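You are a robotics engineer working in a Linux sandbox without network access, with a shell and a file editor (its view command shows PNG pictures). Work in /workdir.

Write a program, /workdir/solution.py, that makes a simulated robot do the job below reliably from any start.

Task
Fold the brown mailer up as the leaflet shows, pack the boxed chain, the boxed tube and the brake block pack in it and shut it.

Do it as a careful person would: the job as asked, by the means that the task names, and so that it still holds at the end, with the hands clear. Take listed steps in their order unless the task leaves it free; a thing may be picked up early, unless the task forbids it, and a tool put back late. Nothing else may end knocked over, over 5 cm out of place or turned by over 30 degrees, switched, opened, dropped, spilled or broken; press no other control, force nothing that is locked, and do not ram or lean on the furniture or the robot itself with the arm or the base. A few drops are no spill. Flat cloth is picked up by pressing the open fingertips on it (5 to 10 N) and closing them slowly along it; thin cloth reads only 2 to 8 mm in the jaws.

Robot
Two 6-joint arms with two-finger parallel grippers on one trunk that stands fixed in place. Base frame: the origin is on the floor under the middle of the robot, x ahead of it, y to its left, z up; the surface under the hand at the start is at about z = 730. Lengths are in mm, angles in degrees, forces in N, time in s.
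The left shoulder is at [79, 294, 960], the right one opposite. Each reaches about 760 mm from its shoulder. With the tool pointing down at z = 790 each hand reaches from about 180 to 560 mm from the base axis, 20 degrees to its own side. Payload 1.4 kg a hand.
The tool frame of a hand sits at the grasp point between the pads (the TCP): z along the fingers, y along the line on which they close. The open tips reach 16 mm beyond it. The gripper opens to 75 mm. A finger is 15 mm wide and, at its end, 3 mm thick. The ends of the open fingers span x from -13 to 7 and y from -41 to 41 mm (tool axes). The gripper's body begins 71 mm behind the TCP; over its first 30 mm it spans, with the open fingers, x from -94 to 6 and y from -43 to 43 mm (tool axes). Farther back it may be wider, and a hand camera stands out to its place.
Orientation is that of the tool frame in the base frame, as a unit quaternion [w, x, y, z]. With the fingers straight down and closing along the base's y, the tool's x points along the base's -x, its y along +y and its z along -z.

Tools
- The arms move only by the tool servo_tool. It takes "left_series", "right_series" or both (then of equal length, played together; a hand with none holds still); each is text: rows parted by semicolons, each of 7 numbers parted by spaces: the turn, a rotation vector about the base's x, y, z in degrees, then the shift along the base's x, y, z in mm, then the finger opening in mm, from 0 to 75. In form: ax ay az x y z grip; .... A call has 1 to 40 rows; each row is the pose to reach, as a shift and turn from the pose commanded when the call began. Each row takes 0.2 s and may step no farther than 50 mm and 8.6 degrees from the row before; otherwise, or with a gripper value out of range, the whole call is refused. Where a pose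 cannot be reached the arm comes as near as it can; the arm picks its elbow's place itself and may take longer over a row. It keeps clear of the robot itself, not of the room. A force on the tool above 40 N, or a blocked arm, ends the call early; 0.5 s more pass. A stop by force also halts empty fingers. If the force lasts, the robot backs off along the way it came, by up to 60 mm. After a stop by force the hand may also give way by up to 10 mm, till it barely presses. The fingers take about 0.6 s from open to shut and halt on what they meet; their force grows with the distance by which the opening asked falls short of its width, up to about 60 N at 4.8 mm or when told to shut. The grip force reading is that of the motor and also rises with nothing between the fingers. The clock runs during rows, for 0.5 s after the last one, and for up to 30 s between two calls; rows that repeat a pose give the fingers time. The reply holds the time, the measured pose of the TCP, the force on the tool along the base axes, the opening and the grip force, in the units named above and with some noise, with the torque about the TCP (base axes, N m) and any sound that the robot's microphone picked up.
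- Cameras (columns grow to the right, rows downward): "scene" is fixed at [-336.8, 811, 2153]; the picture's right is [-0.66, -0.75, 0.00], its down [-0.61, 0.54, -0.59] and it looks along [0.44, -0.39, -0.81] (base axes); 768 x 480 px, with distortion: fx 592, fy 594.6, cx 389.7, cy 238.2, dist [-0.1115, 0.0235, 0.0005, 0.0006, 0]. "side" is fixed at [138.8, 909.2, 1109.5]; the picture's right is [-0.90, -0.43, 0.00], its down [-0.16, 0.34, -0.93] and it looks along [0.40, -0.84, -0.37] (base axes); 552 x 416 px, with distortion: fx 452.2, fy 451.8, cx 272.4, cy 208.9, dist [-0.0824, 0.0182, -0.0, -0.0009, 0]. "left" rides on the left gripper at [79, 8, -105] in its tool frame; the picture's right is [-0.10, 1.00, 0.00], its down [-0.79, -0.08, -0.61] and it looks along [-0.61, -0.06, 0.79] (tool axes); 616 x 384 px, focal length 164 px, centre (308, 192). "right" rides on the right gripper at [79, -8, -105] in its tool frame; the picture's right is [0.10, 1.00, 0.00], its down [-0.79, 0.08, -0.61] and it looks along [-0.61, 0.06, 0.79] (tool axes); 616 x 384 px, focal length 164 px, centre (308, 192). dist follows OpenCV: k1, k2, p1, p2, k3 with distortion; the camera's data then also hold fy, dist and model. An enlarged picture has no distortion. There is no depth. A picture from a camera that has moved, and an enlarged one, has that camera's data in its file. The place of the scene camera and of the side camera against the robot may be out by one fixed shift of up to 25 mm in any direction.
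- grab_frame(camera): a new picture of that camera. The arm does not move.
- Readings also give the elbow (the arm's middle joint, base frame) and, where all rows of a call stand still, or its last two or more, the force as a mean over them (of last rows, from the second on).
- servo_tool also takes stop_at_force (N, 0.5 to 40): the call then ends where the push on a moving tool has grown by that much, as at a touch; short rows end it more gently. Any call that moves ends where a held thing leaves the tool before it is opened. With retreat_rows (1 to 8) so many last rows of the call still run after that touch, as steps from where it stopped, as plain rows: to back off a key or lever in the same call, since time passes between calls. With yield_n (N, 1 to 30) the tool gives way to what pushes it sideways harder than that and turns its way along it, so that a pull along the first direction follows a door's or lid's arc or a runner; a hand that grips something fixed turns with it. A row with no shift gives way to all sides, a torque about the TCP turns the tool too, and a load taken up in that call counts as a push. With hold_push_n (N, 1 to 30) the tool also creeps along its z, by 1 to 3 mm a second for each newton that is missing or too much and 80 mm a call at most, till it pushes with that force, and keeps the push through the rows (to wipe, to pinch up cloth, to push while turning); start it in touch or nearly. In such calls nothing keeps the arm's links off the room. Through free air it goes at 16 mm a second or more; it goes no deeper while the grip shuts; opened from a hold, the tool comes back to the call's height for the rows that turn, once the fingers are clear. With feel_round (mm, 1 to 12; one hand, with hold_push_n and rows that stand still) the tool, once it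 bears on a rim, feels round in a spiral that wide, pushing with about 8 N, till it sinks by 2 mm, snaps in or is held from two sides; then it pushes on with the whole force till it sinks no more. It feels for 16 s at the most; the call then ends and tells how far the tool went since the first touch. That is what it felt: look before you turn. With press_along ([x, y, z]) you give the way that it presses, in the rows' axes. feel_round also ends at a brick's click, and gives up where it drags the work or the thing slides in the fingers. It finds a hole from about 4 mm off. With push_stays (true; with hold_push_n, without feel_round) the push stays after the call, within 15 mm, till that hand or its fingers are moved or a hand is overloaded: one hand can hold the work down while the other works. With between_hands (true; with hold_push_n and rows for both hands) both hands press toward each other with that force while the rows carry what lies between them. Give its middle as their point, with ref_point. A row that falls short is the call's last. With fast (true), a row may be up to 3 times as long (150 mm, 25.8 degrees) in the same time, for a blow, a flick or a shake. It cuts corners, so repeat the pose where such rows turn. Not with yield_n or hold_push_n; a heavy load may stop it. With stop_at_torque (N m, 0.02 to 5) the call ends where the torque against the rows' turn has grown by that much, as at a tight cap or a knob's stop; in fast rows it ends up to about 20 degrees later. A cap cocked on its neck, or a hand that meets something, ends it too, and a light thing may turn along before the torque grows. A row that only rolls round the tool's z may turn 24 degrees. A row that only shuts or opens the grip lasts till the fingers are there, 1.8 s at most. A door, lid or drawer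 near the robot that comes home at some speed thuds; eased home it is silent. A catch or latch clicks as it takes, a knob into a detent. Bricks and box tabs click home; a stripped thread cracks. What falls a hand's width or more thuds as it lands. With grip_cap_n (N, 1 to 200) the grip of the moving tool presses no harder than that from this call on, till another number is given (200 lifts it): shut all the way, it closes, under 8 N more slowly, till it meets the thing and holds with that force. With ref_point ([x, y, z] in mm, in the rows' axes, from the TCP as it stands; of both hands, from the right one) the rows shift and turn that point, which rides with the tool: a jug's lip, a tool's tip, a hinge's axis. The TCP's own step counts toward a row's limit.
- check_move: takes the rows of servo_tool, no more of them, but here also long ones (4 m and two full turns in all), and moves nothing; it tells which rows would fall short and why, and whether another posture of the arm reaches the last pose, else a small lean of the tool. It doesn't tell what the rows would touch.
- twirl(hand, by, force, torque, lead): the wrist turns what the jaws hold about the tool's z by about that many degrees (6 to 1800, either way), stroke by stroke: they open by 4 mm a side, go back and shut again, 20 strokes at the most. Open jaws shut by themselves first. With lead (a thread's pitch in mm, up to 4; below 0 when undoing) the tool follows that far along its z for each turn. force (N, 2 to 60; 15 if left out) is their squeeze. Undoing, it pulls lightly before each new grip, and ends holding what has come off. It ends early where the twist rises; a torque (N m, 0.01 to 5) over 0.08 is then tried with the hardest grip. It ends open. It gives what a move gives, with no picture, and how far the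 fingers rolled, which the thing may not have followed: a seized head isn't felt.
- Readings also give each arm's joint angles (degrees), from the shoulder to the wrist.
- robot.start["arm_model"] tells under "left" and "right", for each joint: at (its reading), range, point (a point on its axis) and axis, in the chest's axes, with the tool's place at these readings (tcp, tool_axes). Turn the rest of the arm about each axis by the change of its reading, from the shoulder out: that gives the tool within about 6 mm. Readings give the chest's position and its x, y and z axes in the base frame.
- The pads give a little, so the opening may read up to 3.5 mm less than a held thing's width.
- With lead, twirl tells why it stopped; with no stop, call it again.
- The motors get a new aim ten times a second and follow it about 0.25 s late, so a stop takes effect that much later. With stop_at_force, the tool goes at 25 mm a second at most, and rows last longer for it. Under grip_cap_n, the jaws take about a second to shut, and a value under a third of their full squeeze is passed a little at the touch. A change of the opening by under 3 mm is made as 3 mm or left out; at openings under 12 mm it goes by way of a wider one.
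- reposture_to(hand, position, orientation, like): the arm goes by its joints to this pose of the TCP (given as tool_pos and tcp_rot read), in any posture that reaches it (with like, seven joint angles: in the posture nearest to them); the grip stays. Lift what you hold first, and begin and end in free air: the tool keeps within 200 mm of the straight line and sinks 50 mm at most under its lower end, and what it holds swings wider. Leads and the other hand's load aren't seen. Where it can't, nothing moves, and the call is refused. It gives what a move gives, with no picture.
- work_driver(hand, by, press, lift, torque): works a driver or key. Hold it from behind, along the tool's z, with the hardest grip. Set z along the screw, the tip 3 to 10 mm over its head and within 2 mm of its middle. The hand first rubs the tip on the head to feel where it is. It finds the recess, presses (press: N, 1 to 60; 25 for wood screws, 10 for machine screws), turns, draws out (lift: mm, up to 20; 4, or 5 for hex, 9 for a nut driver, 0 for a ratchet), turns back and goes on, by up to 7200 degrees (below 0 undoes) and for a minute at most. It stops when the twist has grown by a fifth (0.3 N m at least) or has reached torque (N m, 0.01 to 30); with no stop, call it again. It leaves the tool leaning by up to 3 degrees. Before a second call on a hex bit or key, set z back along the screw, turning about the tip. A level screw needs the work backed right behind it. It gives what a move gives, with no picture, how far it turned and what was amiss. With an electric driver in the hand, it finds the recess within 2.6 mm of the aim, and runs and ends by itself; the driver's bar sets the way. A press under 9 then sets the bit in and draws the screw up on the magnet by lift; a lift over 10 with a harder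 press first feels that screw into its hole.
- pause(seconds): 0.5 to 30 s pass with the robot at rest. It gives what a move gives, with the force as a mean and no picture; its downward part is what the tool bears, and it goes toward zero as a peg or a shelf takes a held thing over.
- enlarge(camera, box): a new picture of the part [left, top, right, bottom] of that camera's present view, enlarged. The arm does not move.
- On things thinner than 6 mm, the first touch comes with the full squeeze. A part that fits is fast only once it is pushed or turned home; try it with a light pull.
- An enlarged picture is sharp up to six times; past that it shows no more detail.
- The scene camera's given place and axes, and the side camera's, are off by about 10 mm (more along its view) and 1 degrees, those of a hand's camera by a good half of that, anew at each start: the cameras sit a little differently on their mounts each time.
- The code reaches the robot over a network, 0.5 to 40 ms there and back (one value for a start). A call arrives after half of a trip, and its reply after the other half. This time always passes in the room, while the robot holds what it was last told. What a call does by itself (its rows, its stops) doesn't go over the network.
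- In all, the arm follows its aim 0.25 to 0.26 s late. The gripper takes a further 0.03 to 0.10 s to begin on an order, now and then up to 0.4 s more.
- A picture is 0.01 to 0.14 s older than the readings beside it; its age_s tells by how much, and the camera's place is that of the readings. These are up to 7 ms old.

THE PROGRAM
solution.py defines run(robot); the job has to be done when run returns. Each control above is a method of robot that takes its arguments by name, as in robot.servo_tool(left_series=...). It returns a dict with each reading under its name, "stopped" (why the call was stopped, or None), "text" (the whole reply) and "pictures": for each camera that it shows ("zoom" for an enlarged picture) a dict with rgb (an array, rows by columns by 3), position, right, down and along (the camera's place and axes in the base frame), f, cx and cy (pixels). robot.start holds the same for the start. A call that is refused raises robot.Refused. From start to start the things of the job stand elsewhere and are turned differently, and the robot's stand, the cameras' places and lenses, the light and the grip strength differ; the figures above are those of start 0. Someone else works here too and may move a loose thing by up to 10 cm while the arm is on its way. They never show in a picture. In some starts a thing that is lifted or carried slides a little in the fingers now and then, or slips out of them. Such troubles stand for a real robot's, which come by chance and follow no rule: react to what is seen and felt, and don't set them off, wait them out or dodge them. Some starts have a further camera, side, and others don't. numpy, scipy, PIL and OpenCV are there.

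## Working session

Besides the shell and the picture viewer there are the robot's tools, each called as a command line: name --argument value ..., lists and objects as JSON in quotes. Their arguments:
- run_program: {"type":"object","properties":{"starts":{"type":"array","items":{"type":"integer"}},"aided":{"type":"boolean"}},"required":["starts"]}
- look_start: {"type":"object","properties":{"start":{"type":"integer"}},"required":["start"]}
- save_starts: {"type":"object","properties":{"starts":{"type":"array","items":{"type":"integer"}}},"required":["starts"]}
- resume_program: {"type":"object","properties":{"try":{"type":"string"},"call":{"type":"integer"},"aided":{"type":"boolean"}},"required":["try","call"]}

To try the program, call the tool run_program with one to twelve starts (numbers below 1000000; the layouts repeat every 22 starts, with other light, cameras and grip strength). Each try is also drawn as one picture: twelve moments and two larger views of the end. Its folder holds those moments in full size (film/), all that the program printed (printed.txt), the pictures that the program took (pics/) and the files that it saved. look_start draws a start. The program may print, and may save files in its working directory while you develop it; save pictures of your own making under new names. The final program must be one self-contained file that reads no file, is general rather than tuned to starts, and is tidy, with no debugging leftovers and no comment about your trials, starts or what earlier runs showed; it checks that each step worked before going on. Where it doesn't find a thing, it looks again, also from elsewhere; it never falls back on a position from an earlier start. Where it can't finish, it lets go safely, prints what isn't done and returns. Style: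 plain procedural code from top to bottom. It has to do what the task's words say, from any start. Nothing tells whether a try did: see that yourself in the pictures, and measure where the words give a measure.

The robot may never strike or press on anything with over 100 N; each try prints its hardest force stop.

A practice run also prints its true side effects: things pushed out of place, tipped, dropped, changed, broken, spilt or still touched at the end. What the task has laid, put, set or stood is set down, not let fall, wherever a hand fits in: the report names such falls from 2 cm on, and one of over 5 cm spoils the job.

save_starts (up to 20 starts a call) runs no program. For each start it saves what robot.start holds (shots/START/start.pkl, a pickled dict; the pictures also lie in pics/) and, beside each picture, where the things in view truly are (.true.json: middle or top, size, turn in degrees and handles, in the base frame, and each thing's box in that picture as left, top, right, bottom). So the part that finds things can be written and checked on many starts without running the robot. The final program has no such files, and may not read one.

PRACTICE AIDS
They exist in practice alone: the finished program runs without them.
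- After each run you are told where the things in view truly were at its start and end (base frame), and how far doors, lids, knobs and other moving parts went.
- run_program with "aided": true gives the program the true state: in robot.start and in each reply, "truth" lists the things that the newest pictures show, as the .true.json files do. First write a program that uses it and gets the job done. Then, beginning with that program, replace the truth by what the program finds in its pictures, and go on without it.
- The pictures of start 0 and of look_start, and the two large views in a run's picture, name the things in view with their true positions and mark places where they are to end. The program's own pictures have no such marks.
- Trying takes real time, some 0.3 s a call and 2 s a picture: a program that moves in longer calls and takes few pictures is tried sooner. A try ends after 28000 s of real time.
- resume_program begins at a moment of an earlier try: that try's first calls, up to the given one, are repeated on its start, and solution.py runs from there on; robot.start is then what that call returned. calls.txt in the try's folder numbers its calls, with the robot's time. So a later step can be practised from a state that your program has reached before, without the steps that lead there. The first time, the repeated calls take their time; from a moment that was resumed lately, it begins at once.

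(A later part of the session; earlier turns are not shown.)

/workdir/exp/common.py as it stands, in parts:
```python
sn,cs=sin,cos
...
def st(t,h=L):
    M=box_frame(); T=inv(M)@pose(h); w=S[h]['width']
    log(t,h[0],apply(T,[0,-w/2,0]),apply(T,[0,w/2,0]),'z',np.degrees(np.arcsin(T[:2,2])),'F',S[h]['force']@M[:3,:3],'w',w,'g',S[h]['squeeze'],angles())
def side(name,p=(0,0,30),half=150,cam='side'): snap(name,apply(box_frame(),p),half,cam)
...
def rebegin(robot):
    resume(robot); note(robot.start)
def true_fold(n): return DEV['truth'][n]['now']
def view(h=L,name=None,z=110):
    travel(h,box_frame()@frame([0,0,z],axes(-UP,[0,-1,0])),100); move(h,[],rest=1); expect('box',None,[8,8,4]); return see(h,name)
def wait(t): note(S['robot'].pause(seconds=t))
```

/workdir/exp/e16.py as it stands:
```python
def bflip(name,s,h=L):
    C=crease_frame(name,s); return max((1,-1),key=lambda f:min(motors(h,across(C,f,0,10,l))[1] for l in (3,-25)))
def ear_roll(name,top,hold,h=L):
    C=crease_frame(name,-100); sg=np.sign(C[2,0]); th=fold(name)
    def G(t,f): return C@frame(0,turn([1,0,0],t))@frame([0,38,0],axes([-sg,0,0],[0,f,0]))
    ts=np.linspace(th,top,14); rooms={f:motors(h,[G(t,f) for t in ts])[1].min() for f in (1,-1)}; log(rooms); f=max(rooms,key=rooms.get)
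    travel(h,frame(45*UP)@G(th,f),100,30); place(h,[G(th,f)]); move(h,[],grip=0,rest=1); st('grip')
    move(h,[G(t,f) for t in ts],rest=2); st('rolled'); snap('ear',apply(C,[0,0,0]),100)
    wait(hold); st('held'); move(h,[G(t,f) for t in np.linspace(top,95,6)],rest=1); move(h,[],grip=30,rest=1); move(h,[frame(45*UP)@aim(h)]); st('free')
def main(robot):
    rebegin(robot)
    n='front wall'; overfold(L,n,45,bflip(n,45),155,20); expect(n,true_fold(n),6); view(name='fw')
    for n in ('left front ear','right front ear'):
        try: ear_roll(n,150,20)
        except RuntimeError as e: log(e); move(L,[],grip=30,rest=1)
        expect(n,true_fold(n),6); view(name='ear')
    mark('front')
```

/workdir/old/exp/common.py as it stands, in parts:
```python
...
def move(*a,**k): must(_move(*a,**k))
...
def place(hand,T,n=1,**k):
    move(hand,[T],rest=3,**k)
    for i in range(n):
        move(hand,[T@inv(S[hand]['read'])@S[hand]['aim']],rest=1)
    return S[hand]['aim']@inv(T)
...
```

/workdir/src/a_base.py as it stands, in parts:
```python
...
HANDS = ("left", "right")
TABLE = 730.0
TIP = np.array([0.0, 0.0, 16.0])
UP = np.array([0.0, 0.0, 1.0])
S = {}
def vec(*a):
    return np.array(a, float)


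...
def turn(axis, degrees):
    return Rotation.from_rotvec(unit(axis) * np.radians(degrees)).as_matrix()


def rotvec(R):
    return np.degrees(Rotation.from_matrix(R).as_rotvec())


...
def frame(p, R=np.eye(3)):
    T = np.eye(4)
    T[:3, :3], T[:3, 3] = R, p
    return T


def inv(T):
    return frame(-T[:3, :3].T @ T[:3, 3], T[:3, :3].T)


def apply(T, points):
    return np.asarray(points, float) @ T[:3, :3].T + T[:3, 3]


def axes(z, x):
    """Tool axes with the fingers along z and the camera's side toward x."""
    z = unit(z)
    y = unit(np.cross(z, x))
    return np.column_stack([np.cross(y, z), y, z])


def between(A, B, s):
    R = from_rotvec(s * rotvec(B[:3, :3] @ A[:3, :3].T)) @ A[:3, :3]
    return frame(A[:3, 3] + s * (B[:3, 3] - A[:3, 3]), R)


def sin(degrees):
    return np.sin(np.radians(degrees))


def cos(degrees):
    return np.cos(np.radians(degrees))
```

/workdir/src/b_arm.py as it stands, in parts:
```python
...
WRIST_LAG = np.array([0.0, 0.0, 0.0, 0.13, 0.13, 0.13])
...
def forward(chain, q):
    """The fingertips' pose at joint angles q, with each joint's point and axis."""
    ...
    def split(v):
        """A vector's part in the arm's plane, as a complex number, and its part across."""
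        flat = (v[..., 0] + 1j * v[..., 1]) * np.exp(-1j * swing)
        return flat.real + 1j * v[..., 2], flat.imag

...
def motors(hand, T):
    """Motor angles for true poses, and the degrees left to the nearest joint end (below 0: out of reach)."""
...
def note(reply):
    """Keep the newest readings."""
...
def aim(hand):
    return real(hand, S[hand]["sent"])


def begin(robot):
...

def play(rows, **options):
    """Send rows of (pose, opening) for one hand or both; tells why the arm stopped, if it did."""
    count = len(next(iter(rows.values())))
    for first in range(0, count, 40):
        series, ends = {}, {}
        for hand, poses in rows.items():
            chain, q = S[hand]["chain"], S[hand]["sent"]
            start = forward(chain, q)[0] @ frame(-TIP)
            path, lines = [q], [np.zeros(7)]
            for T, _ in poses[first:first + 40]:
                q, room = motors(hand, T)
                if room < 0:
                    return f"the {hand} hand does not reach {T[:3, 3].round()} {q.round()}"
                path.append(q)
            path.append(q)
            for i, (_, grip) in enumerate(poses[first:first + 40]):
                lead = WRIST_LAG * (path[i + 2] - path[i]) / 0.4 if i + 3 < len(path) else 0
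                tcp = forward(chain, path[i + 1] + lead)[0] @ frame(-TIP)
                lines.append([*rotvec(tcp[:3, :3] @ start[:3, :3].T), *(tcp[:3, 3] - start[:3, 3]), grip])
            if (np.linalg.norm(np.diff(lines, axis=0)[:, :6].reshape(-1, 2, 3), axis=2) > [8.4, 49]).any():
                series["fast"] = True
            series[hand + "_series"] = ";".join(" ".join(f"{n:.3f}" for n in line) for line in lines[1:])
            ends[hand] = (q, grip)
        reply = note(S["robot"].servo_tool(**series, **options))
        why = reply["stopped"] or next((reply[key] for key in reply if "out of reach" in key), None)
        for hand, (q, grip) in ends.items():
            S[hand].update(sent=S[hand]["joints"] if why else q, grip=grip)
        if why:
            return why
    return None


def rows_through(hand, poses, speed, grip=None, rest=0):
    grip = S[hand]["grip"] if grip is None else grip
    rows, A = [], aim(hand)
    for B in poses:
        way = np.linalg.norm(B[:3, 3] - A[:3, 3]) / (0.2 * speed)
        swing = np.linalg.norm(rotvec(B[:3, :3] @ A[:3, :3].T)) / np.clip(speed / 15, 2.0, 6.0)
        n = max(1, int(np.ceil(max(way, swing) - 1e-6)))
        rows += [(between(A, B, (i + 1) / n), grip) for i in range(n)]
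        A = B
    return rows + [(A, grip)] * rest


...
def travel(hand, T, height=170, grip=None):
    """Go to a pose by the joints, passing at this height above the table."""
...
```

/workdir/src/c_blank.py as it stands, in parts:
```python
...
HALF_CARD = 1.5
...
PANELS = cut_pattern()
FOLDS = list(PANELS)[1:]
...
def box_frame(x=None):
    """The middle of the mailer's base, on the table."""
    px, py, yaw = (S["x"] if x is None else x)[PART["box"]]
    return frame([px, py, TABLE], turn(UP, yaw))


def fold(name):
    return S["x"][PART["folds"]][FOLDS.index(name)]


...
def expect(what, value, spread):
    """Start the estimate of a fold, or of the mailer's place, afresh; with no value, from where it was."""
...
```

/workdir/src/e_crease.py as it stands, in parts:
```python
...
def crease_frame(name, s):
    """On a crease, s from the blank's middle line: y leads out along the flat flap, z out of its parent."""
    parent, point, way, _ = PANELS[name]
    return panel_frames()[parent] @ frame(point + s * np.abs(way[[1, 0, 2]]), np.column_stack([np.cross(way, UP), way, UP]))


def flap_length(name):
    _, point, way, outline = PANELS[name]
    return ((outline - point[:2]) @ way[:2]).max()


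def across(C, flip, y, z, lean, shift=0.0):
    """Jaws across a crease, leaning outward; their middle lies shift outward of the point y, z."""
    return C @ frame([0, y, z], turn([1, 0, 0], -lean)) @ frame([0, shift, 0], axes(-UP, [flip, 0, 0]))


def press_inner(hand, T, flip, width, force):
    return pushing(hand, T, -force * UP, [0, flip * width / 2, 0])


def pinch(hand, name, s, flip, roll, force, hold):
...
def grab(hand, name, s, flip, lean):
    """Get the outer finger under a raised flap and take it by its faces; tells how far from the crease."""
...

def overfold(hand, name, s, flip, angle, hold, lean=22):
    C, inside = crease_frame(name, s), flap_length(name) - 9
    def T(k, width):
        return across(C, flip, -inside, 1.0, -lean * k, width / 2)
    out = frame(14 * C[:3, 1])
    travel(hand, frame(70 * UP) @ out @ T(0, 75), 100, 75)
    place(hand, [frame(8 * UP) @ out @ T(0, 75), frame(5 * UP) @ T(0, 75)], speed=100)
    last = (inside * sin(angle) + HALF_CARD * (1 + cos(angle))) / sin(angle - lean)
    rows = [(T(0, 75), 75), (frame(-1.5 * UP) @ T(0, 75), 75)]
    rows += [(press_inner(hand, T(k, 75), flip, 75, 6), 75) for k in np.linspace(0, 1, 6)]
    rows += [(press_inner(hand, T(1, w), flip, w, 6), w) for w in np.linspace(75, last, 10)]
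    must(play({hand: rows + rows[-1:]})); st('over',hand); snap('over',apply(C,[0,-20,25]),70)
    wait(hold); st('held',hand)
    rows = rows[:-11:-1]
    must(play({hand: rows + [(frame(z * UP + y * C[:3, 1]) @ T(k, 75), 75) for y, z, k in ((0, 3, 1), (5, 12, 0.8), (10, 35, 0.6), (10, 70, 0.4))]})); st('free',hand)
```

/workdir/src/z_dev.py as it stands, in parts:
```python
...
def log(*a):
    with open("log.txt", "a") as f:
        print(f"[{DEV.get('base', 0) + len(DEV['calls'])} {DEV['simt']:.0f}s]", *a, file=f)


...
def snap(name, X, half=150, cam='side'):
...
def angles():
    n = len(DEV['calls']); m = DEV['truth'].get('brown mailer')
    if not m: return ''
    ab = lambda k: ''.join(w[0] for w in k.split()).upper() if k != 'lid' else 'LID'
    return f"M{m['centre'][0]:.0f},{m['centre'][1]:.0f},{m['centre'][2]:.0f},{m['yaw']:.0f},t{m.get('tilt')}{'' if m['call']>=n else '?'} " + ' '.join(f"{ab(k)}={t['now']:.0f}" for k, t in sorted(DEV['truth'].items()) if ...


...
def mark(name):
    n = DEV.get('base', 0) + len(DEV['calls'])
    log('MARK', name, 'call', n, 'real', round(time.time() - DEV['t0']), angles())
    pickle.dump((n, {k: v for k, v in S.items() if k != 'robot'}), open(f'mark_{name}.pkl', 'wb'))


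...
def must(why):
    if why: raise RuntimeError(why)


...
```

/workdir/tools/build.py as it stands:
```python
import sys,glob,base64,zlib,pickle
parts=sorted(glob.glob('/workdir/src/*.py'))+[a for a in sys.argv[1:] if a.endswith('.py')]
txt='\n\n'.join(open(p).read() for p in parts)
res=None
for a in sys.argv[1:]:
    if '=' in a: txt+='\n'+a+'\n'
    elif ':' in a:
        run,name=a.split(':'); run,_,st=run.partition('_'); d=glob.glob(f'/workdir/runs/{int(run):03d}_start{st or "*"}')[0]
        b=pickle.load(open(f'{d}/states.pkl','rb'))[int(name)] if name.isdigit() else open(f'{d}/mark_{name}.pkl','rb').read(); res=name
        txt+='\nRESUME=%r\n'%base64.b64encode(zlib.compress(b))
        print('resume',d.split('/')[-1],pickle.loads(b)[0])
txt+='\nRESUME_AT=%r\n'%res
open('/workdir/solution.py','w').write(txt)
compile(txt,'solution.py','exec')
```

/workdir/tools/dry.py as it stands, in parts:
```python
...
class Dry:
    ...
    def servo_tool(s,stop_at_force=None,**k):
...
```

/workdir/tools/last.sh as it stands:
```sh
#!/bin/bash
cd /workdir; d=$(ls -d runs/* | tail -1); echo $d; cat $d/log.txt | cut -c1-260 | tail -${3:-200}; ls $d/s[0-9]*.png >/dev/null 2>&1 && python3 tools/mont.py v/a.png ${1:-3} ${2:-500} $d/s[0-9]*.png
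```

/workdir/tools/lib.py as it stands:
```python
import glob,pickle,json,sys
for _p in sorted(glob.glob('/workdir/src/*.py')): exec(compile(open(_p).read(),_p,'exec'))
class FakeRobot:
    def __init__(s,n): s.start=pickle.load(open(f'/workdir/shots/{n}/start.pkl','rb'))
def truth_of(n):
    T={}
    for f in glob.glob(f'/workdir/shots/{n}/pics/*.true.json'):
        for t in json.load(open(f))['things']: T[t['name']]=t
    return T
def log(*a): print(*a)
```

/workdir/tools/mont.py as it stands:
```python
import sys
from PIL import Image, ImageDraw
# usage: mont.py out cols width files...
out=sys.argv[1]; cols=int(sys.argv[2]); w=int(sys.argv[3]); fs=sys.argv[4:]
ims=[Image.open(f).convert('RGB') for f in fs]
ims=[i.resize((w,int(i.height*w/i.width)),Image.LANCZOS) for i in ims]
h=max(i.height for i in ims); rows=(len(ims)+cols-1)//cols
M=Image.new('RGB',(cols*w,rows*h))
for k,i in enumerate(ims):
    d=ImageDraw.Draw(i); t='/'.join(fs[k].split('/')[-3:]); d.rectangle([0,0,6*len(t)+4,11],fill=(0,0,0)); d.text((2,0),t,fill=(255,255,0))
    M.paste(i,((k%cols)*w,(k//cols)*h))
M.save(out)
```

```bash
cd /workdir && python3 - <<'E'
p='src/e_crease.py'; t=open(p).read()
t=t[:t.index('def overfold')]+'''def overfold(hand, name, s, flip, angle, hold, lean=22):
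    C, inside = crease_frame(name, s), flap_length(name) - 7
    def T(k, width):
        return across(C, flip, -inside, 1.0, -3 - (lean - 3) * k, width / 2)
    def pressed(k, width):
        return press_inner(hand, T(k, width), flip, width, 15), width
    out = frame(12 * C[:3, 1])
    travel(hand, frame(70 * UP) @ out @ T(0, 75), 100, 75)
    place(hand, [frame(8 * UP) @ out @ T(0, 75), frame(4 * UP) @ T(0, 75)], speed=100); st('placed',hand)
    must(play({hand: [(T(0, 75), 75), (frame(-1.5 * UP) @ T(0, 75), 75), (frame(-3 * UP) @ T(0, 75), 75), pressed(0, 75)]})); st('pressed',hand)
    last = (inside * sin(angle) + HALF_CARD * (1 + cos(angle))) / sin(angle - lean)
    must(play({hand: [pressed(k, 75) for k in np.linspace(0, 1, 9)]})); st('leaned',hand)
    rows = [pressed(1, w) for w in np.linspace(75, last, 12)]
    must(play({hand: rows + rows[-1:]})); st('over',hand); snap('over',apply(C,[0,-20,25]),70)
    wait(hold)
    must(play({hand: rows[::-2] + rows[:1] + [(frame(z * UP + y * C[:3, 1]) @ T(k, 75), 75) for y, z, k in ((0, 0, 1), (0, 4, 1), (5, 12, 0.8), (10, 35, 0.6), (10, 70, 0.4))]})); st('free',hand)
'''
open(p,'w').write(t)
t=open('exp/e16.py').read()
t=t[:t.index('def main')]+'''def main(robot):
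    rebegin(robot)
    n='front wall'; overfold(L,n,45,bflip(n,45),155,20); expect(n,true_fold(n),6); view(name='fw')
    n='left back ear'; f=bflip(n,84); r=grab(L,n,84,f,28); C=crease_frame(n,84)
    G=lambda t:across(C,f,r*cs(t),r*sn(t),90-t)
    move(L,[G(t) for t in np.linspace(62,115,10)],rest=1); st('fold'); wait(12); move(L,[G(t) for t in np.linspace(115,72,6)],rest=1); move(L,[],grip=30,rest=1); move(L,[aim(L)@frame([0,0,-40])])
    expect(n,true_fold(n),6); view()
    overfold(L,n,84,f,155,20); expect(n,true_fold(n),6); view(name='be')
    n='right back ear'; pinch(L,n,84,bflip(n,84),33,14,12); expect(n,true_fold(n),6); view()
    n='right inner wall'; pinch(L,n,0,bflip(n,0),33,20,12); expect(n,true_fold(n),6); expect('right wall top',0,6); view(name='iw')
'''
open('exp/e16.py','w').write(t)
E
python3 tools/build.py exp/common.py exp/e16.py 42:102
```

```text
resume 042_start0 102
```

resume_program --try "042_start0" --call 102 --aided true

```text
start 0: the program ran to its end; ended at 357 s after 38 calls; force stops 0; side effects: none; picture: runs/044_start0/film.png
truly, at the start (base frame, mm): brown mailer middle [407.0, 270.0, 731.0], turned -61.0 degrees; boxed chain middle [454.0, -181.0, 749.0], turned -156.0 degrees; brown mailer inside top [410.0, 272.0, 733.0], turned -61.0 degrees; boxed tube middle [486.0, -257.0, 755.0], turned -159.0 degrees; brake block pack middle [424.0, -111.0, 748.0], turned -157.0 degrees; brown mailer front wall middle [329.0, 226.0, 731.0], turned to 0.0 degrees (shut 90.0, open 0.0); brown mailer right front ear middle [389.0, 121.0, 731.0], turned to -0.0 degrees (shut 90.0, open 0.0); bicycle spares board middle [455.0, -183.0, 734.0], turned -157.0 degrees; brown mailer right outer wall middle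 [470.0, 157.0, 731.0], turned to -0.0 degrees (shut 90.0, open 0.0); brown mailer left front ear middle [271.0, 333.0, 731.0], turned to -0.0 degrees (shut 90.0, open 0.0); brown mailer right wall top middle [486.0, 127.0, 731.0], turned to 0.0 degrees (shut 90.0, open 0.0); brown mailer back wall middle [485.0, 313.0, 731.0], turned to -0.0 degrees (shut 90.0, open 0.0); brown mailer right inner wall middle [502.0, 98.0, 731.0], turned to 0.0 degrees (shut 90.0, open 0.0); brown mailer left outer wall middle [344.0, 382.0, 731.0], turned to -0.0 degrees (shut 90.0, open 0.0); brown mailer right back ear middle [543.0, 207.0, 731.0], turned to 0.0 degrees (shut 90.0, open 0.0); brown mailer left wall top middle [328.0, 412.0, 731.0], turned to 0.0 degrees (shut 90.0, open 0.0)
truly, at the end (base frame, mm): brown mailer middle [419.0, 269.0, 732.0], turned -60.0 degrees; boxed chain middle [454.0, -181.0, 749.0], turned -156.0 degrees; brown mailer inside top [422.0, 271.0, 733.0], turned -60.0 degrees; boxed tube middle [486.0, -257.0, 755.0], turned -159.0 degrees; brake block pack middle [424.0, -111.0, 748.0], turned -157.0 degrees; brown mailer front wall middle [363.0, 237.0, 761.0], turned to 79.3 degrees (shut 90.0, open 0.0); brown mailer back wall middle [497.0, 314.0, 731.0], turned to -0.0 degrees (shut 90.0, open 0.0); brown mailer right front ear middle [423.0, 132.0, 760.0], turned to -0.3 degrees (shut 90.0, open 0.0); brown mailer left front ear middle [303.0, 342.0, 760.0], turned to -0.3 degrees (shut 90.0, open 0.0); brown mailer left back ear middle [448.0, 395.0, 758.0], turned to 90.7 degrees (shut 90.0, open 0.0); brown mailer right outer wall middle [483.0, 157.0, 732.0], turned to 0.1 degrees (shut 90.0, open 0.0); brown mailer left outer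 wall middle [355.0, 381.0, 732.0], turned to 0.1 degrees (shut 90.0, open 0.0); brown mailer right back ear middle [555.0, 208.0, 732.0], turned to 0.7 degrees (shut 90.0, open 0.0); brown mailer right wall top middle [500.0, 128.0, 732.0], turned to 0.0 degrees (shut 90.0, open 0.0); brown mailer left wall top middle [338.0, 411.0, 732.0], turned to 0.0 degrees (shut 90.0, open 0.0); brown mailer lid middle [573.0, 358.0, 732.0], turned to 0.0 degrees (shut 90.0, open 0.0)
truly, parts that move: brown mailer front wall turns from 90 (shut) to 0 (open) degrees: 0 at the start, 0 to 134.2 on the way, 79.3 at the end; brown mailer right front ear turns from 90 (shut) to 0 (open) degrees: -0 at the start, -0.3 to -0 on the way, -0.3 at the end; brown mailer right outer wall turns from 90 (shut) to 0 (open) degrees: -0 at the start, -0 to 0.5 on the way, 0.1 at the end; brown mailer left front ear turns from 90 (shut) to 0 (open) degrees: -0 at the start, -0.3 to -0 on the way, -0.3 at the end; brown mailer right wall top turns from 90 (shut) to 0 (open) degrees: 0 at the start, 0 to 0 on the way, 0 at the end; brown mailer back wall turns from 90 (shut) to 0 (open) degrees: -0 at the start, -0 to 0.3 on the way, -0 at the end; brown mailer right inner wall turns from 90 (shut) to 0 (open) degrees: 0 at the start, 0 to 0 on the way, 0 at the end; brown mailer left outer wall turns from 90 (shut) to 0 (open) degrees: -0 at the start, -0 to 0.1 on the way, 0.1 at the end
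```

```bash
cd /workdir && tools/last.sh 3 450 | cut -c1-190
```

```text
runs/044_start0
[105 255s] placed l [ 44.9 -79.8   9.5] [44.7 -4.9  5.8] z [-0.4 -2.8] F [3.4 0.8 0.1] w 75.0 g 0.1 M414,271,732,-61,t0 FW=70 LBE=30 RBE=1
[106 256s] pressed l [ 47.  -79.9   5.8] [46.9 -5.1  1.7] z [-0.3 -3.2] F [-0.8 -1.  17.7] w 74.9 g 0.1 M415,272,731,-61,t0 FW=70 LBE=30 RBE=1
[107 259s] leaned l [ 47.3 -72.4  29.9] [46.5 -3.2  2.4] z [ -0.9 -21.6] F [-0.7 -1.8 20.4] w 74.5 g 0.0 M415,272,731,-61,t0 FW=86 LBE=30 RBE=1
[108 262s] over l [ 47.  -41.6  15.4] [ 46.5 -12.4   2.7] z [ -0.4 -23.4] F [-1.4 -4.8 17.8] w 31.9 g 3.7 M416,272,731,-61,t0 FW=134 LBE=30 RBE=1
[112 285s] free l [ 49.9 -90.8  83.9] [ 50.3 -17.5  69. ] z [  0.2 -11.5] F [ 3.8  4.1 -0.7] w 74.8 g 0.1 M416,272,732,-61,t0 FW=80 LBE=30 RBE=1
[115 288s] see fw True 84/106 [411.8 269.9 -60.7] play [0.  0.  0.1] {'front wall': 80, 'left back ear': 31} | M416,272,732,-61,t0 FW=80 LBE=30 RBE=1
[120 296s] grab l [-106.    81.5   32.2] [-107.9   81.5   31.2] z [29.4 -0.6] F [ 0.3 -6.   0.4] w 2.1 g 60.3 M420,268,731,-60,t0 FW=79 LBE=60 TF=1
[121 299s] fold l [-77.3  81.3  33.5] [-79.2  81.3  34.4] z [-24.5  -0.8] F [-3.1 -6.5  4.5] w 2.1 g 60.2 M418,268,732,-61,t0 FW=79 LBE=114 RBE=1 TF=1
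[128 319s] see None True 87/108 [414.3 265.7 -60.1] play [-0.   0.1  0.3] {'front wall': 79, 'left back ear': 68} | M419,269,732,-60,t0 FW=79 LBE=67 RBE=1
[131 324s] placed l [-46.2  83.7   5.9] [-121.1   83.6    9.9] z [-3.  -0.2] F [1.2 3.  0. ] w 75.0 g 0.1 M419,269,732,-60,t0 FW=79 LBE=67 RBE=1 TF=1
[132 326s] pressed l [-47.9  82.2   1.1] [-122.6   82.     5.5] z [-3.4 -0.7] F [ 0.   3.7 19.1] w 74.9 g 0.0 M419,269,732,-60,t0 FW=79 LBE=67 RBE=1 TF=1
[133 328s] leaned l [-45.5  82.2   1.8] [-115.1   82.2   28.4] z [-20.9  -0.9] F [-3.9 -4.  16.3] w 74.5 g 0.0 M419,269,732,-60,t0 FW=79 LBE=78 RBE=1 TF=1
[134 331s] over l [-48.4  82.3   1.6] [-73.9  82.4  12. ] z [-22.1  -0.4] F [-3.8 -4.4 18.1] w 27.6 g 0.1 M419,270,732,-60,t0 FW=79 LBE=152 RBE=1 TF=1
[137 355s] free l [-55.3  84.9  69.6] [-128.9   83.3   84. ] z [-11.    0.1] F [2.8 6.1 0.1] w 75.0 g 0.1 M419,269,732,-60,t0 FW=79 LBE=91 RBE=1 TF=1
[140 357s] see be True 82/104 [414.5 267.8 -59.7] play [ 0.  -0.   0.4] {'front wall': 79, 'left back ear': 91} | M419,269,732,-60,t0 FW=79 LBE=91 RBE=1
[140 357s]   File "solution.py", line 802, in main
    n='right back ear'; pinch(L,n,84,bflip(n,84),33,14,12); expect(n,true_fold(n),6); view()
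  File "solution.py", line 592, in pinch
    travel(hand, frame((25 + length * sin(angle)) * UP) @ T, 100, 75)
  File "solution.py", line 262, in travel
    raise RuntimeError(why)
RuntimeError: the left hand does not reach [554. 221. 840.] [ 8. 65. 32. 77. 95. 37.]
[140 357s] real time 139.93678665161133
```

```bash
cd /workdir
cat > tools/f1.py <<'E'
exec(open('/workdir/tools/lib.py').read())
begin(FakeRobot(0)); L,R=HANDS
def room(h,P): return motors(h,np.array(P))[1].min()
def setf(**k):
    for n in FOLDS: expect(n,k.get(''.join(w[0] for w in n.split()).upper(),0),1)
def leans(h,n,s,y,z,ls,tilts=(0,)):
    C=crease_frame(n,s); return max(room(h,[across(C,f,y,z,l)@frame(0,turn([0,1,0],t)) for l in ls]) for f in (1,-1) for t in tilts)
def ear(n):
    C=crease_frame(n,-100); sg=np.sign(C[2,0])
    return max(room(L,[C@frame(0,turn([1,0,0],t))@frame([0,38,0],axes([-sg,0,0],[0,f,0])) for t in (0,50,100,150)]) for f in (1,-1))
if __name__=='__main__':
  for b in [(x,300,-90) for x in (300,320,340,360,380,400)]+[(x,300,y) for x in (340,400) for y in (-60,-30,0,30,90)]:
    expect('box',b,1); setf(FW=80)
    o=[leans(L,'front wall',0,-20,15,(0,-22))]+[ear(s+' front ear') for s in HANDS]
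    for n,s in (('back ear',84),('inner wall',0)):
        for h in HANDS: o+=[leans(L,h+' '+n,s,20,1,(3,-30)),leans(L,h+' '+n,s,30,15,(35,-25))]
    print(b,np.round(o).astype(int))
E
python3 tools/f1.py
```

```text
(300, 300, -90) [12  6  6 52 23 52 23 30 20 30 20]
(320, 300, -90) [16 10 10 49 20 49 20 35 18 35 18]
(340, 300, -90) [21 15 15 46 17 46 17 41 15 41 15]
(360, 300, -90) [26 19 19 42 12 42 12 46 12 46 12]
(380, 300, -90) [31 24 24 38  5 38  5 47  9 47  9]
(400, 300, -90) [ 30  29  29  33 -24  33 -24  44   4  44   4]
(340, 300, -60) [ 28  -2  17  45  46  39 -26  32  32  41  -7]
(340, 300, -30) [ 36 -29 -15  32  25  38 -30   7  11  33 -79]
(340, 300, 0) [  42   -2  -43    9  -10   33  -40  -15  -21   32 -111]
(340, 300, 30) [ 33  28 -26  -2 -15  21  -6   7  11  33 -79]
(340, 300, 90) [16 15 15 18 19 18 19 41 15 41 15]
(400, 300, -60) [ 31   8  19  33  36  12 -37  45  43  24 -55]
(400, 300, -30) [  38  -30  -12   29   32   12  -89   18   13   12 -136]
(400, 300, 0) [  51   -9  -41   21   -5   31 -100   -3  -52  -23 -171]
(400, 300, 30) [  49   23  -27   12   -9   36  -54   18   13   12 -136]
(400, 300, 90) [31 17 17 33 31 33 31 44  4 44  4]
```

```bash
cd /workdir && cat >> src/e_crease.py <<'E'


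def faces(C, flip, angle, reach, tilt=0.0):
    """Holding a flap by its faces, at this reach from its crease."""
    return across(C, flip, reach * cos(angle), reach * sin(angle), 90 - angle) @ frame(0, turn([0, 1, 0], tilt))


def take(hand, T, opening=30, back=45):
    travel(hand, T @ frame([0, 0, -back]), 110, opening)
    place(hand, [T])
    move(hand, [], grip=0, rest=1); st('take',hand)
    return S[hand]["width"] > 1


def release(hand, opening=30, back=45):
    move(hand, [], grip=opening, rest=1)
    move(hand, [aim(hand) @ frame([0, 0, -back])])


def bend(hand, name, s, flip, lean, top, hold):
    C, reach = crease_frame(name, s), grab(hand, name, s, flip, lean)
    move(hand, [faces(C, flip, a, reach) for a in np.linspace(90 - lean, top, 10)], rest=1); st('bent',hand)
    wait(hold)
    move(hand, [faces(C, flip, a, reach) for a in np.linspace(top, 0.6 * top + 3, 6)], rest=1)
    release(hand)
    expect(name, 0.58 * top, 8)


def ear_grip(name, angle, flip, reach=38, tilt=0):
    """Holding an ear of a raised wall from its top edge."""
    C = crease_frame(name, 100 * np.sign(PANELS[name][3][0, 1]))
    return C @ frame(0, turn([1, 0, 0], angle)) @ frame([0, reach, 0], axes([-np.sign(C[2, 0]), 0, 0], [0, flip, 0]))


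def roomiest(hand, choices, poses):
    rooms = [motors(hand, poses(choice))[1].min() for choice in choices]
    log('room', round(max(rooms)), choices[np.argmax(rooms)])
    return choices[np.argmax(rooms)]


def turn_ear(hand, name, top, hold):
    angles = np.linspace(fold(name), top, 14)
    flip = roomiest(hand, (1, -1), lambda f: [ear_grip(name, a, f) for a in angles])
    take(hand, ear_grip(name, angles[0], flip))
    move(hand, [ear_grip(name, a, flip) for a in angles], rest=1); st('ear',hand)
    wait(hold)
    move(hand, [ear_grip(name, a, flip) for a in np.linspace(top, 0.6 * top + 3, 6)], rest=1)
    release(hand)
    expect(name, 0.6 * top, 8)


def carry(hand, goal):
    here, there = box_frame(), frame([*goal[:2], TABLE], turn(UP, goal[2]))
    middle = frame([0, 60, 0])
    shifts = [between(here @ middle, there @ middle, k) @ inv(here @ middle) for k in np.linspace(0, 1, 9)]
    def poses(choice):
        s, flip, tilt = choice
        return [shift @ faces(crease_frame("front wall", s), flip, fold("front wall"), 38, tilt) for shift in shifts]
    path = poses(roomiest(hand, [(s, f, t) for s in (-45, 45) for f in (1, -1) for t in (0, -20, 20)], poses))
    take(hand, path[0])
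    move(hand, [frame(5 * UP) @ T for T in path], speed=100)
    place(hand, path[-1:])
    release(hand)
    expect("box", goal, [8, 8, 3])
E
cat > exp/e17.py <<'E'
def bflip(name,s,h=L):
    C=crease_frame(name,s); return max((1,-1),key=lambda f:min(motors(h,across(C,f,0,10,l))[1] for l in (3,-25)))
def raise_side(side_,h=L):
    n=side_+' inner wall'; f=bflip(n,0); r=grab(h,n,0,f,36); C=crease_frame(side_+' outer wall',0)
    def G(ow,top):
        p=61*vec(cs(ow),sn(ow))+6.7*vec(cs(ow+top/2),sn(ow+top/2))+r*vec(cs(ow+top),sn(ow+top)); return across(C,f,*p,90-ow-top)
    move(h,[G(o,t) for o,t in zip(np.linspace(0,80,12),np.linspace(54,42,12))],speed=60,rest=1); st('raised'); side('raised',(0,0,50),170); wait(10); st('held')
    move(h,[G(o,t) for o,t in zip(np.linspace(80,50,6),np.linspace(42,27,6))],rest=1); release(h)
    expect(side_+' outer wall',45,10); expect(side_+' wall top',12,8); expect(n,14,8)
def main(robot):
    rebegin(robot)
    carry(L,(360,300,-90)); view(name='moved')
    for s in HANDS: turn_ear(L,s+' front ear',155,12); view()
    n='right back ear'; f=bflip(n,84); pinch(L,n,84,f,36,14,8); expect(n,18,7); view(); mark('rbe')
    if fold(n)<15: pinch(L,n,84,f,36,18,8); expect(n,20,7); view()
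    bend(L,n,84,f,36,115,8); view(); overfold(L,n,84,f,157,12); expect(n,90,8); view(name='ears'); mark('ears')
    for s in HANDS:
        n=s+' inner wall'
        for i in range(2):
            if fold(n)+fold(s+' wall top')<15: pinch(L,n,0,bflip(n,0),36,22,8); expect(n,12,7); expect(s+' wall top',6,6); view()
        mark('iw'+s); raise_side(s); view(name='side')
    mark('sides')
E
python3 tools/build.py exp/common.py exp/e17.py 44:140
```

```text
resume 044_start0 140
```

resume_program --try "044_start0" --call 140 --aided true

```text
start 0: the program ran to its end; ended at 497 s after 62 calls; force stops 0; side effects: spares mailer right back ear is still touched; picture: runs/045_start0/film.png
truly, at the start (base frame, mm): brown mailer middle [407.0, 270.0, 731.0], turned -61.0 degrees; boxed chain middle [454.0, -181.0, 749.0], turned -156.0 degrees; brown mailer inside top [410.0, 272.0, 733.0], turned -61.0 degrees; boxed tube middle [486.0, -257.0, 755.0], turned -159.0 degrees; brake block pack middle [424.0, -111.0, 748.0], turned -157.0 degrees; brown mailer front wall middle [329.0, 226.0, 731.0], turned to 0.0 degrees (shut 90.0, open 0.0); brown mailer right front ear middle [389.0, 121.0, 731.0], turned to -0.0 degrees (shut 90.0, open 0.0); bicycle spares board middle [455.0, -183.0, 734.0], turned -157.0 degrees; brown mailer right outer wall middle [470.0, 157.0, 731.0], turned to -0.0 degrees (shut 90.0, open 0.0); brown mailer left front ear middle [271.0, 333.0, 731.0], turned to -0.0 degrees (shut 90.0, open 0.0); brown mailer right wall top middle [486.0, 127.0, 731.0], turned to 0.0 degrees (shut 90.0, open 0.0); brown mailer back wall middle [485.0, 313.0, 731.0], turned to -0.0 degrees (shut 90.0, open 0.0); brown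 mailer right inner wall middle [502.0, 98.0, 731.0], turned to 0.0 degrees (shut 90.0, open 0.0); brown mailer left outer wall middle [344.0, 382.0, 731.0], turned to -0.0 degrees (shut 90.0, open 0.0); brown mailer right back ear middle [543.0, 207.0, 731.0], turned to 0.0 degrees (shut 90.0, open 0.0); brown mailer left wall top middle [328.0, 412.0, 731.0], turned to 0.0 degrees (shut 90.0, open 0.0)
truly, at the end (base frame, mm): brown mailer middle [344.0, 311.0, 733.0], turned -89.0 degrees; boxed chain middle [454.0, -181.0, 749.0], turned -156.0 degrees; brown mailer inside top [348.0, 312.0, 735.0], turned -89.0 degrees; boxed tube middle [486.0, -257.0, 755.0], turned -159.0 degrees; brake block pack middle [424.0, -111.0, 748.0], turned -157.0 degrees; brown mailer right back ear middle [434.0, 197.0, 751.0], turned to 36.2 degrees (shut 90.0, open 0.0); brown mailer right outer wall middle [346.0, 182.0, 736.0], turned to 0.1 degrees (shut 90.0, open 0.0); brown mailer right wall top middle [346.0, 149.0, 736.0], turned to -0.0 degrees (shut 90.0, open 0.0); brown mailer right lid wing middle [524.0, 205.0, 736.0], turned to 0.4 degrees (shut 90.0, open 0.0); brown mailer right inner wall middle [347.0, 115.0, 737.0], turned to -0.0 degrees (shut 90.0, open 0.0); brown mailer right front ear middle [306.0, 216.0, 769.0], turned to 88.4 degrees (shut 90.0, open 0.0); brown mailer back wall middle [433.0, 313.0, 733.0], turned to 0.0 degrees (shut 90.0, open 0.0); brown mailer lid middle [521.0, 314.0, 734.0], turned to 0.0 degrees (shut 90.0, open 0.0); brown mailer front wall middle [279.0, 311.0, 763.0], turned to 78.6 degrees (shut 90.0, open 0.0); brown mailer tuck flap middle [605.0, 316.0, 734.0], turned to 0.9 degrees (shut 90.0, open 0.0); brown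 mailer left back ear middle [430.0, 408.0, 758.0], turned to 90.2 degrees (shut 90.0, open 0.0)
truly, parts that move: brown mailer front wall turns from 90 (shut) to 0 (open) degrees: 0 at the start, 0 to 134.2 on the way, 78.6 at the end; brown mailer right front ear turns from 90 (shut) to 0 (open) degrees: -0 at the start, -0.3 to 148.6 on the way, 88.4 at the end; brown mailer right outer wall turns from 90 (shut) to 0 (open) degrees: -0 at the start, -0 to 0.5 on the way, 0.1 at the end; brown mailer left front ear turns from 90 (shut) to 0 (open) degrees: -0 at the start, -0.7 to 149.4 on the way, 88.8 at the end; brown mailer right wall top turns from 90 (shut) to 0 (open) degrees: 0 at the start, 0 to 0 on the way, -0 at the end; brown mailer back wall turns from 90 (shut) to 0 (open) degrees: -0 at the start, -0 to 0.6 on the way, 0 at the end; brown mailer right inner wall turns from 90 (shut) to 0 (open) degrees: 0 at the start, 0 to 0 on the way, -0 at the end; brown mailer left outer wall turns from 90 (shut) to 0 (open) degrees: -0 at the start, -0.1 to 0.5 on the way, 0 at the end
```

```bash
cd /workdir && tools/last.sh 3 500 | sed -E 's/ l \[.*\] w/ w/; s/play.*\|//' | cut -c1-190
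```

```text
runs/045_start0
[140 357s] room 25 (45, 1, 20)
[144 363s] take w 2.1 g 59.6 M418,269,732,-60,t0 FW=79 LBE=91 RBE=1
[152 372s] see moved True 88/114 [357.1 298.1 -90.3]  M363,300,732,-91,t0 FW=79 LBE=91 RBE=1
[152 372s] room 17 -1
[156 379s] take w 2.0 g 60.0 M363,300,732,-91,t0 FW=78 LBE=91 LFE=-1
[157 385s] ear w 2.0 g 60.1 M354,291,732,-96,t0 FW=79 LBE=91 LFE=149 RBE=1
[164 405s] see None True 86/109 [349.1 291.9 -95.3]  M355,292,732,-96,t0 FW=78 LBE=91 LFE=89 RBE=1
[164 405s] room 14 -1
[168 412s] take w 2.0 g 60.3 M354,292,732,-96,t0 FW=79 LFE=89 RBE=1
[169 418s] ear w 2.0 g 59.7 M341,303,732,-90,t0 FW=79 LBE=91 LFE=89 RBE=1 RFE=149
[176 437s] see None True 87/112 [339.  299.6 -88.3]  M344,302,732,-88,t0 FW=79 LBE=91 LFE=89 RBE=1 RFE=89
[181 449s] shut w 65.5 g 9.0 M344,299,732,-89,t0 FW=79 LBE=90 RBE=1 RFE=89 TF=1
[182 451s] rolled w 55.1 g 0.0 M344,302,732,-88,t0 FW=79 LBE=90 RBE=4 RFE=89 TF=1
[183 459s] held w 55.1 g 0.1 M344,302,732,-88,t0 FW=79 LBE=90 RBE=4 RFE=89 TF=1
[187 463s] see None True 87/110 [338.9 301.5 -88.3]  M344,303,732,-89,t0 FW=79 LBE=90 LFE=89 RBE=4 RFE=89
[187 463s] MARK rbe call 187 real 267 M344,303,732,-89,t0 FW=79 LBE=90 LFE=89 RBE=4 RFE=89
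[192 475s] shut w 70.7 g 9.4 M344,301,732,-89,t0 FW=79 LBE=90 RBE=4 RFE=88 TF=1
[193 476s] rolled w 55.1 g 1.6 M344,304,732,-88,t0 FW=79 LBE=90 RBE=44 RFE=88 TF=1
[194 485s] held w 55.1 g 1.0 M344,304,732,-88,t0 FW=79 LBE=90 RBE=44 RFE=88 TF=1
[198 489s] see None True 88/108 [338.7 304.1 -88.2]  M343,305,732,-89,t0 FW=79 LBE=90 LFE=89 RBE=22 RFE=88
[202 497s] STOPPED stopped in row 5 (left hand): the held thing left the tool; the commanded pose is now the measured one
[202 497s]   File "solution.py", line 864, in main
    bend(L,n,84,f,36,115,8); view(); overfold(L,n,84,f,157,12); expect(n,90,8); view(name='ears'); mark('ears')
  File "solution.py", line 662, in bend
    C, reach = crease_frame(name, s), grab(hand, name, s, flip, lean)
  File "solution.py", line 622, in grab
    must(play({hand: rows + [(held, 9)] * 2})); move(hand, [], grip=0, rest=1); st('grab',hand)
  File "solution.py", line 806, in must
    if why: raise RuntimeError(why)
RuntimeError: stopped in row 5 (left hand): the held thing left the tool; the commanded pose is now the measured one
[202 497s] real time 300.68727850914
```

View /workdir/v/a.png

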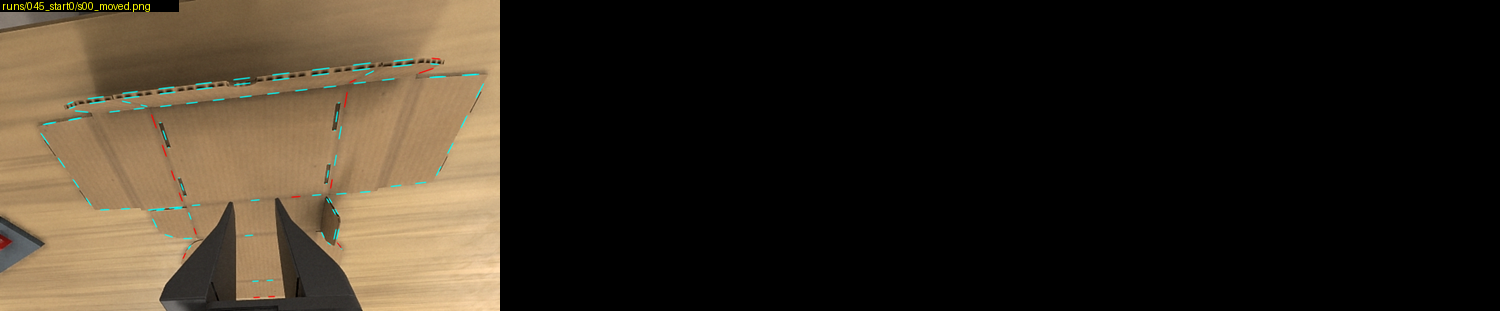

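```bash
cd /workdir && python3 - <<'E'
p='src/b_arm.py'; t=open(p).read()
a=t.index('def play('); b=t.index('def rows_through')
t=t[:a]+'''def play(rows, **options):
    """Send rows of (pose, opening) for one hand or both; tells why the arm stopped, if it did."""
    first, count = 0, len(next(iter(rows.values())))
    while first < count:
        series, ends = {}, {}
        for hand, poses in rows.items():
            chain, poses = S[hand]["chain"], poses[first:first + 40]
            start = forward(chain, S[hand]["sent"])[0] @ frame(-TIP)
            path, room = motors(hand, [T for T, _ in poses])
            if room.min() < 0:
                return f"the {hand} hand does not reach {poses[room.argmin()][0][:3, 3].round()} {path[room.argmin()].round()}"
            path, lines = [S[hand]["sent"], *path, path[-1]], [np.zeros(7)]
            for i, (_, grip) in enumerate(poses):
                lead = WRIST_LAG * (path[i + 2] - path[i]) / 0.4 if i + 3 < len(path) else 0
                tcp = forward(chain, path[i + 1] + lead)[0] @ frame(-TIP)
                lines.append([*rotvec(tcp[:3, :3] @ start[:3, :3].T), *(tcp[:3, 3] - start[:3, 3]), grip])
            if (np.linalg.norm(np.diff(lines, axis=0)[:, :6].reshape(-1, 2, 3), axis=2) > [8.4, 49]).any():
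                series["fast"] = True
            series[hand + "_series"] = ";".join(" ".join(f"{n:.3f}" for n in line) for line in lines[1:])
            ends[hand] = (path[-1], grip)
        reply = note(S["robot"].servo_tool(**series, **options))
        why = reply["stopped"] or next((reply[key] for key in reply if "out of reach" in key), None)
        for hand, (q, grip) in ends.items():
            S[hand].update(sent=S[hand]["joints"] if why else q, grip=grip)
        slipped = re.search(r"row (\\d+).*left the tool", str(why))
        if why and not (slipped and not S.get("carrying")):
            return why
        first += max(int(slipped[1]) - 1, 1) if slipped else 40
    return None


'''+t[b:]
open(p,'w').write(t)
p='src/a_base.py'; t=open(p).read(); open(p,'w').write('import re\n\n'+t)
p='exp/e17.py'; t=open(p).read()
a=t.index("    carry(L"); b=t.index("    bend(L")
open(p,'w').write(t[:a]+"    n='right back ear'; f=bflip(n,84)\n"+t[b:])
E
python3 tools/build.py exp/common.py exp/e17.py 45:198
cat > tools/l.sh <<'E'
#!/bin/bash
/workdir/tools/last.sh ${1:-3} ${2:-450} ${3:-200} | sed -E 's/ ([lr]) \[.*\] w/ \1 w/; s/play \[[^]]*\] //; s/left /L/g; s/right /R/g; s/(f)ront |(b)ack |(o)uter |(i)nner /\1\2\3\4/g; s/wall top/wt/g; s/wall/w/g; s/ear\x27/e/g; s/\x27//g; s/: /:/g' | cut -c1-250
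E
chmod +x tools/l.sh; sed -i 's/cut -c1-260/cut -c1-600/' tools/last.sh; sed -i "s/abs(t\['now'\])>0.5/abs(t['now'])>1.5/" src/z_dev.py; python3 tools/build.py exp/common.py exp/e17.py 45:198
```

```text
resume 045_start0 198
resume 045_start0 198
```

resume_program --try "045_start0" --call 198 --aided true

```text
start 0: the program ran to its end; ended at 597 s after 47 calls; force stops 0; side effects: none; picture: runs/046_start0/film.png
truly, at the start (base frame, mm): brown mailer middle [407.0, 270.0, 731.0], turned -61.0 degrees; boxed chain middle [454.0, -181.0, 749.0], turned -156.0 degrees; brown mailer inside top [410.0, 272.0, 733.0], turned -61.0 degrees; boxed tube middle [486.0, -257.0, 755.0], turned -159.0 degrees; brake block pack middle [424.0, -111.0, 748.0], turned -157.0 degrees; brown mailer front wall middle [329.0, 226.0, 731.0], turned to 0.0 degrees (shut 90.0, open 0.0); brown mailer right front ear middle [389.0, 121.0, 731.0], turned to -0.0 degrees (shut 90.0, open 0.0); bicycle spares board middle [455.0, -183.0, 734.0], turned -157.0 degrees; brown mailer right outer wall middle [470.0, 157.0, 731.0], turned to -0.0 degrees (shut 90.0, open 0.0); brown mailer left front ear middle [271.0, 333.0, 731.0], turned to -0.0 degrees (shut 90.0, open 0.0); brown mailer right wall top middle [486.0, 127.0, 731.0], turned to 0.0 degrees (shut 90.0, open 0.0); brown mailer back wall middle [485.0, 313.0, 731.0], turned to -0.0 degrees (shut 90.0, open 0.0); brown mailer right inner wall middle [502.0, 98.0, 731.0], turned to 0.0 degrees (shut 90.0, open 0.0); brown mailer left outer wall middle [344.0, 382.0, 731.0], turned to -0.0 degrees (shut 90.0, open 0.0); brown mailer right back ear middle [543.0, 207.0, 731.0], turned to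 0.0 degrees (shut 90.0, open 0.0); brown mailer left wall top middle [328.0, 412.0, 731.0], turned to 0.0 degrees (shut 90.0, open 0.0)
truly, at the end (base frame, mm): brown mailer middle [344.0, 303.0, 732.0], turned -89.0 degrees; boxed chain middle [454.0, -181.0, 749.0], turned -156.0 degrees; brown mailer inside top [348.0, 303.0, 733.0], turned -89.0 degrees; boxed tube middle [486.0, -257.0, 755.0], turned -159.0 degrees; brake block pack middle [424.0, -111.0, 748.0], turned -157.0 degrees; brown mailer front wall middle [279.0, 302.0, 761.0], turned to 78.6 degrees (shut 90.0, open 0.0); brown mailer right front ear middle [307.0, 206.0, 765.0], turned to 88.0 degrees (shut 90.0, open 0.0); brown mailer left front ear middle [303.0, 398.0, 765.0], turned to 88.5 degrees (shut 90.0, open 0.0); brown mailer back wall middle [434.0, 306.0, 732.0], turned to -0.0 degrees (shut 90.0, open 0.0); brown mailer right back ear middle [435.0, 211.0, 758.0], turned to 90.7 degrees (shut 90.0, open 0.0); brown mailer left back ear middle [430.0, 400.0, 758.0], turned to 89.9 degrees (shut 90.0, open 0.0); brown mailer right outer wall middle [347.0, 174.0, 732.0], turned to 0.1 degrees (shut 90.0, open 0.0); brown mailer left outer wall middle [341.0, 432.0, 732.0], turned to -0.0 degrees (shut 90.0, open 0.0); brown mailer right wall top middle [348.0, 140.0, 732.0], turned to 0.0 degrees (shut 90.0, open 0.0); brown mailer left wall top middle [340.0, 466.0, 731.0], turned to 0.0 degrees (shut 90.0, open 0.0); brown mailer lid middle [521.0, 308.0, 732.0], turned to 0.0 degrees (shut 90.0, open 0.0)
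truly, parts that move: brown mailer front wall turns from 90 (shut) to 0 (open) degrees: 0 at the start, 0 to 79.3 on the way, 78.6 at the end; brown mailer right front ear turns from 90 (shut) to 0 (open) degrees: -0 at the start, -0.3 to 148.6 on the way, 88 at the end; brown mailer right outer wall turns from 90 (shut) to 0 (open) degrees: -0 at the start, -0 to 0.3 on the way, 0.1 at the end; brown mailer left front ear turns from 90 (shut) to 0 (open) degrees: -0 at the start, -0.7 to 149.4 on the way, 88.5 at the end; brown mailer right wall top turns from 90 (shut) to 0 (open) degrees: 0 at the start, 0 to 0 on the way, 0 at the end; brown mailer back wall turns from 90 (shut) to 0 (open) degrees: -0 at the start, -0 to 0.6 on the way, -0 at the end; brown mailer right inner wall turns from 90 (shut) to 0 (open) degrees: 0 at the start, 0 to 0 on the way, 0 at the end; brown mailer left outer wall turns from 90 (shut) to 0 (open) degrees: -0 at the start, -0.1 to 0.5 on the way, -0 at the end
```

```bash
cd /workdir && tools/l.sh
```

```text
runs/046_start0
[202 497s] STOPPED stopped in row 5 (Lhand):the held thing Lthe tool; the commanded pose is now the measured one
[204 504s] grab l w 2.3 g 28.0 M340,305,732,-88,t0 FW=79 LBE=90 RBE=53 RFE=88
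[205 508s] bent l w 2.3 g 27.4 M340,311,734,-88,t2 FW=79 LBE=90 RBE=112 RFE=88
[212 524s] see None True 88/109 [339.7 300.5 -88.6] {fw:79, Lfe:90, Lbe:92, Rfe:88, Rbe:67} | M344,303,732,-89,t0 FW=79 LBE=90 LFE=89 RBE=66 RFE=88
[215 529s] placed l w 74.6 g 0.0 M344,303,732,-89,t0 FW=79 LBE=90 RBE=66 RFE=88
[216 531s] pressed l w 74.5 g 0.0 M344,303,732,-89,t0 FW=79 LBE=90 RBE=66 RFE=88
[217 533s] leaned l w 74.1 g 0.0 M344,303,732,-89,t0 FW=79 LBE=90 RBE=78 RFE=88
[218 536s] over l w 26.4 g 0.1 M344,302,732,-89,t0 FW=79 LBE=90 RBE=152 RFE=88
[222 552s] free l w 74.8 g 0.1 M344,302,732,-89,t0 FW=79 LBE=90 RBE=91 RFE=88
[225 554s] see ears True 86/105 [340.  301.2 -88.5] {fw:79, Lfe:90, Lbe:92, Rfe:88, Rbe:90} | M344,302,732,-89,t0 FW=79 LBE=90 LFE=88 RBE=91 RFE=88
[225 554s] MARK ears call 225 real 227 M344,302,732,-89,t0 FW=79 LBE=90 LFE=88 RBE=91 RFE=88
[230 567s] shut l w 65.3 g 10.3 M344,305,732,-89,t0 FW=79 LBE=90 LFE=88 RFE=88
[231 568s] rolled l w 57.6 g 0.0 M345,303,732,-89,t0 FW=79 LBE=90 LFE=88 RFE=88
[232 577s] held l w 57.6 g 0.0 M345,303,732,-89,t0 FW=79 LBE=90 LFE=88 RFE=88
[236 581s] see None True 86/110 [339.7 299.2 -88.2] {fw:79, Lfe:90, Lbe:92, Lwt:-1, Liw:1, Rfe:88, Rbe:90} | M344,302,732,-88,t0 FW=79 LBE=90 LFE=88 RBE=91 RFE=88
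[241 593s] shut l w 59.7 g 6.4 M344,305,732,-89,t0 FW=79 LBE=90 LFE=88 RFE=88
[245 597s] see None True 86/106 [340.3 301.6 -88.3] {fw:79, Lfe:90, Lbe:92, Lwt:-1, Liw:1, Rfe:88, Rbe:90} | M344,303,732,-89,t0 FW=79 LBE=90 LFE=88 RBE=91 RFE=88
[245 597s] MARK iwLcall 245 real 268 M344,303,732,-89,t0 FW=79 LBE=90 LFE=88 RBE=91 RFE=88
[245 597s]   File "solution.py", line 867, in main
    mark(iw+s); raise_side(s); view(name=side)
  File "solution.py", line 853, in raise_side
    n=side_+ iw; f=bflip(n,0); r=grab(h,n,0,f,36); C=crease_frame(side_+ ow,0)
  File "solution.py", line 619, in grab
    travel(hand, across(C, flip, *(under + [8, 0] + 45 * up), lean, -18), 100, 36)
  File "solution.py", line 263, in travel
    raise RuntimeError(why)
RuntimeError:the Lhand does not reach [333. 550. 778.] [-48.  70.  47.  91.  69. -54.]
[245 597s] real time 268.08895468711853
```

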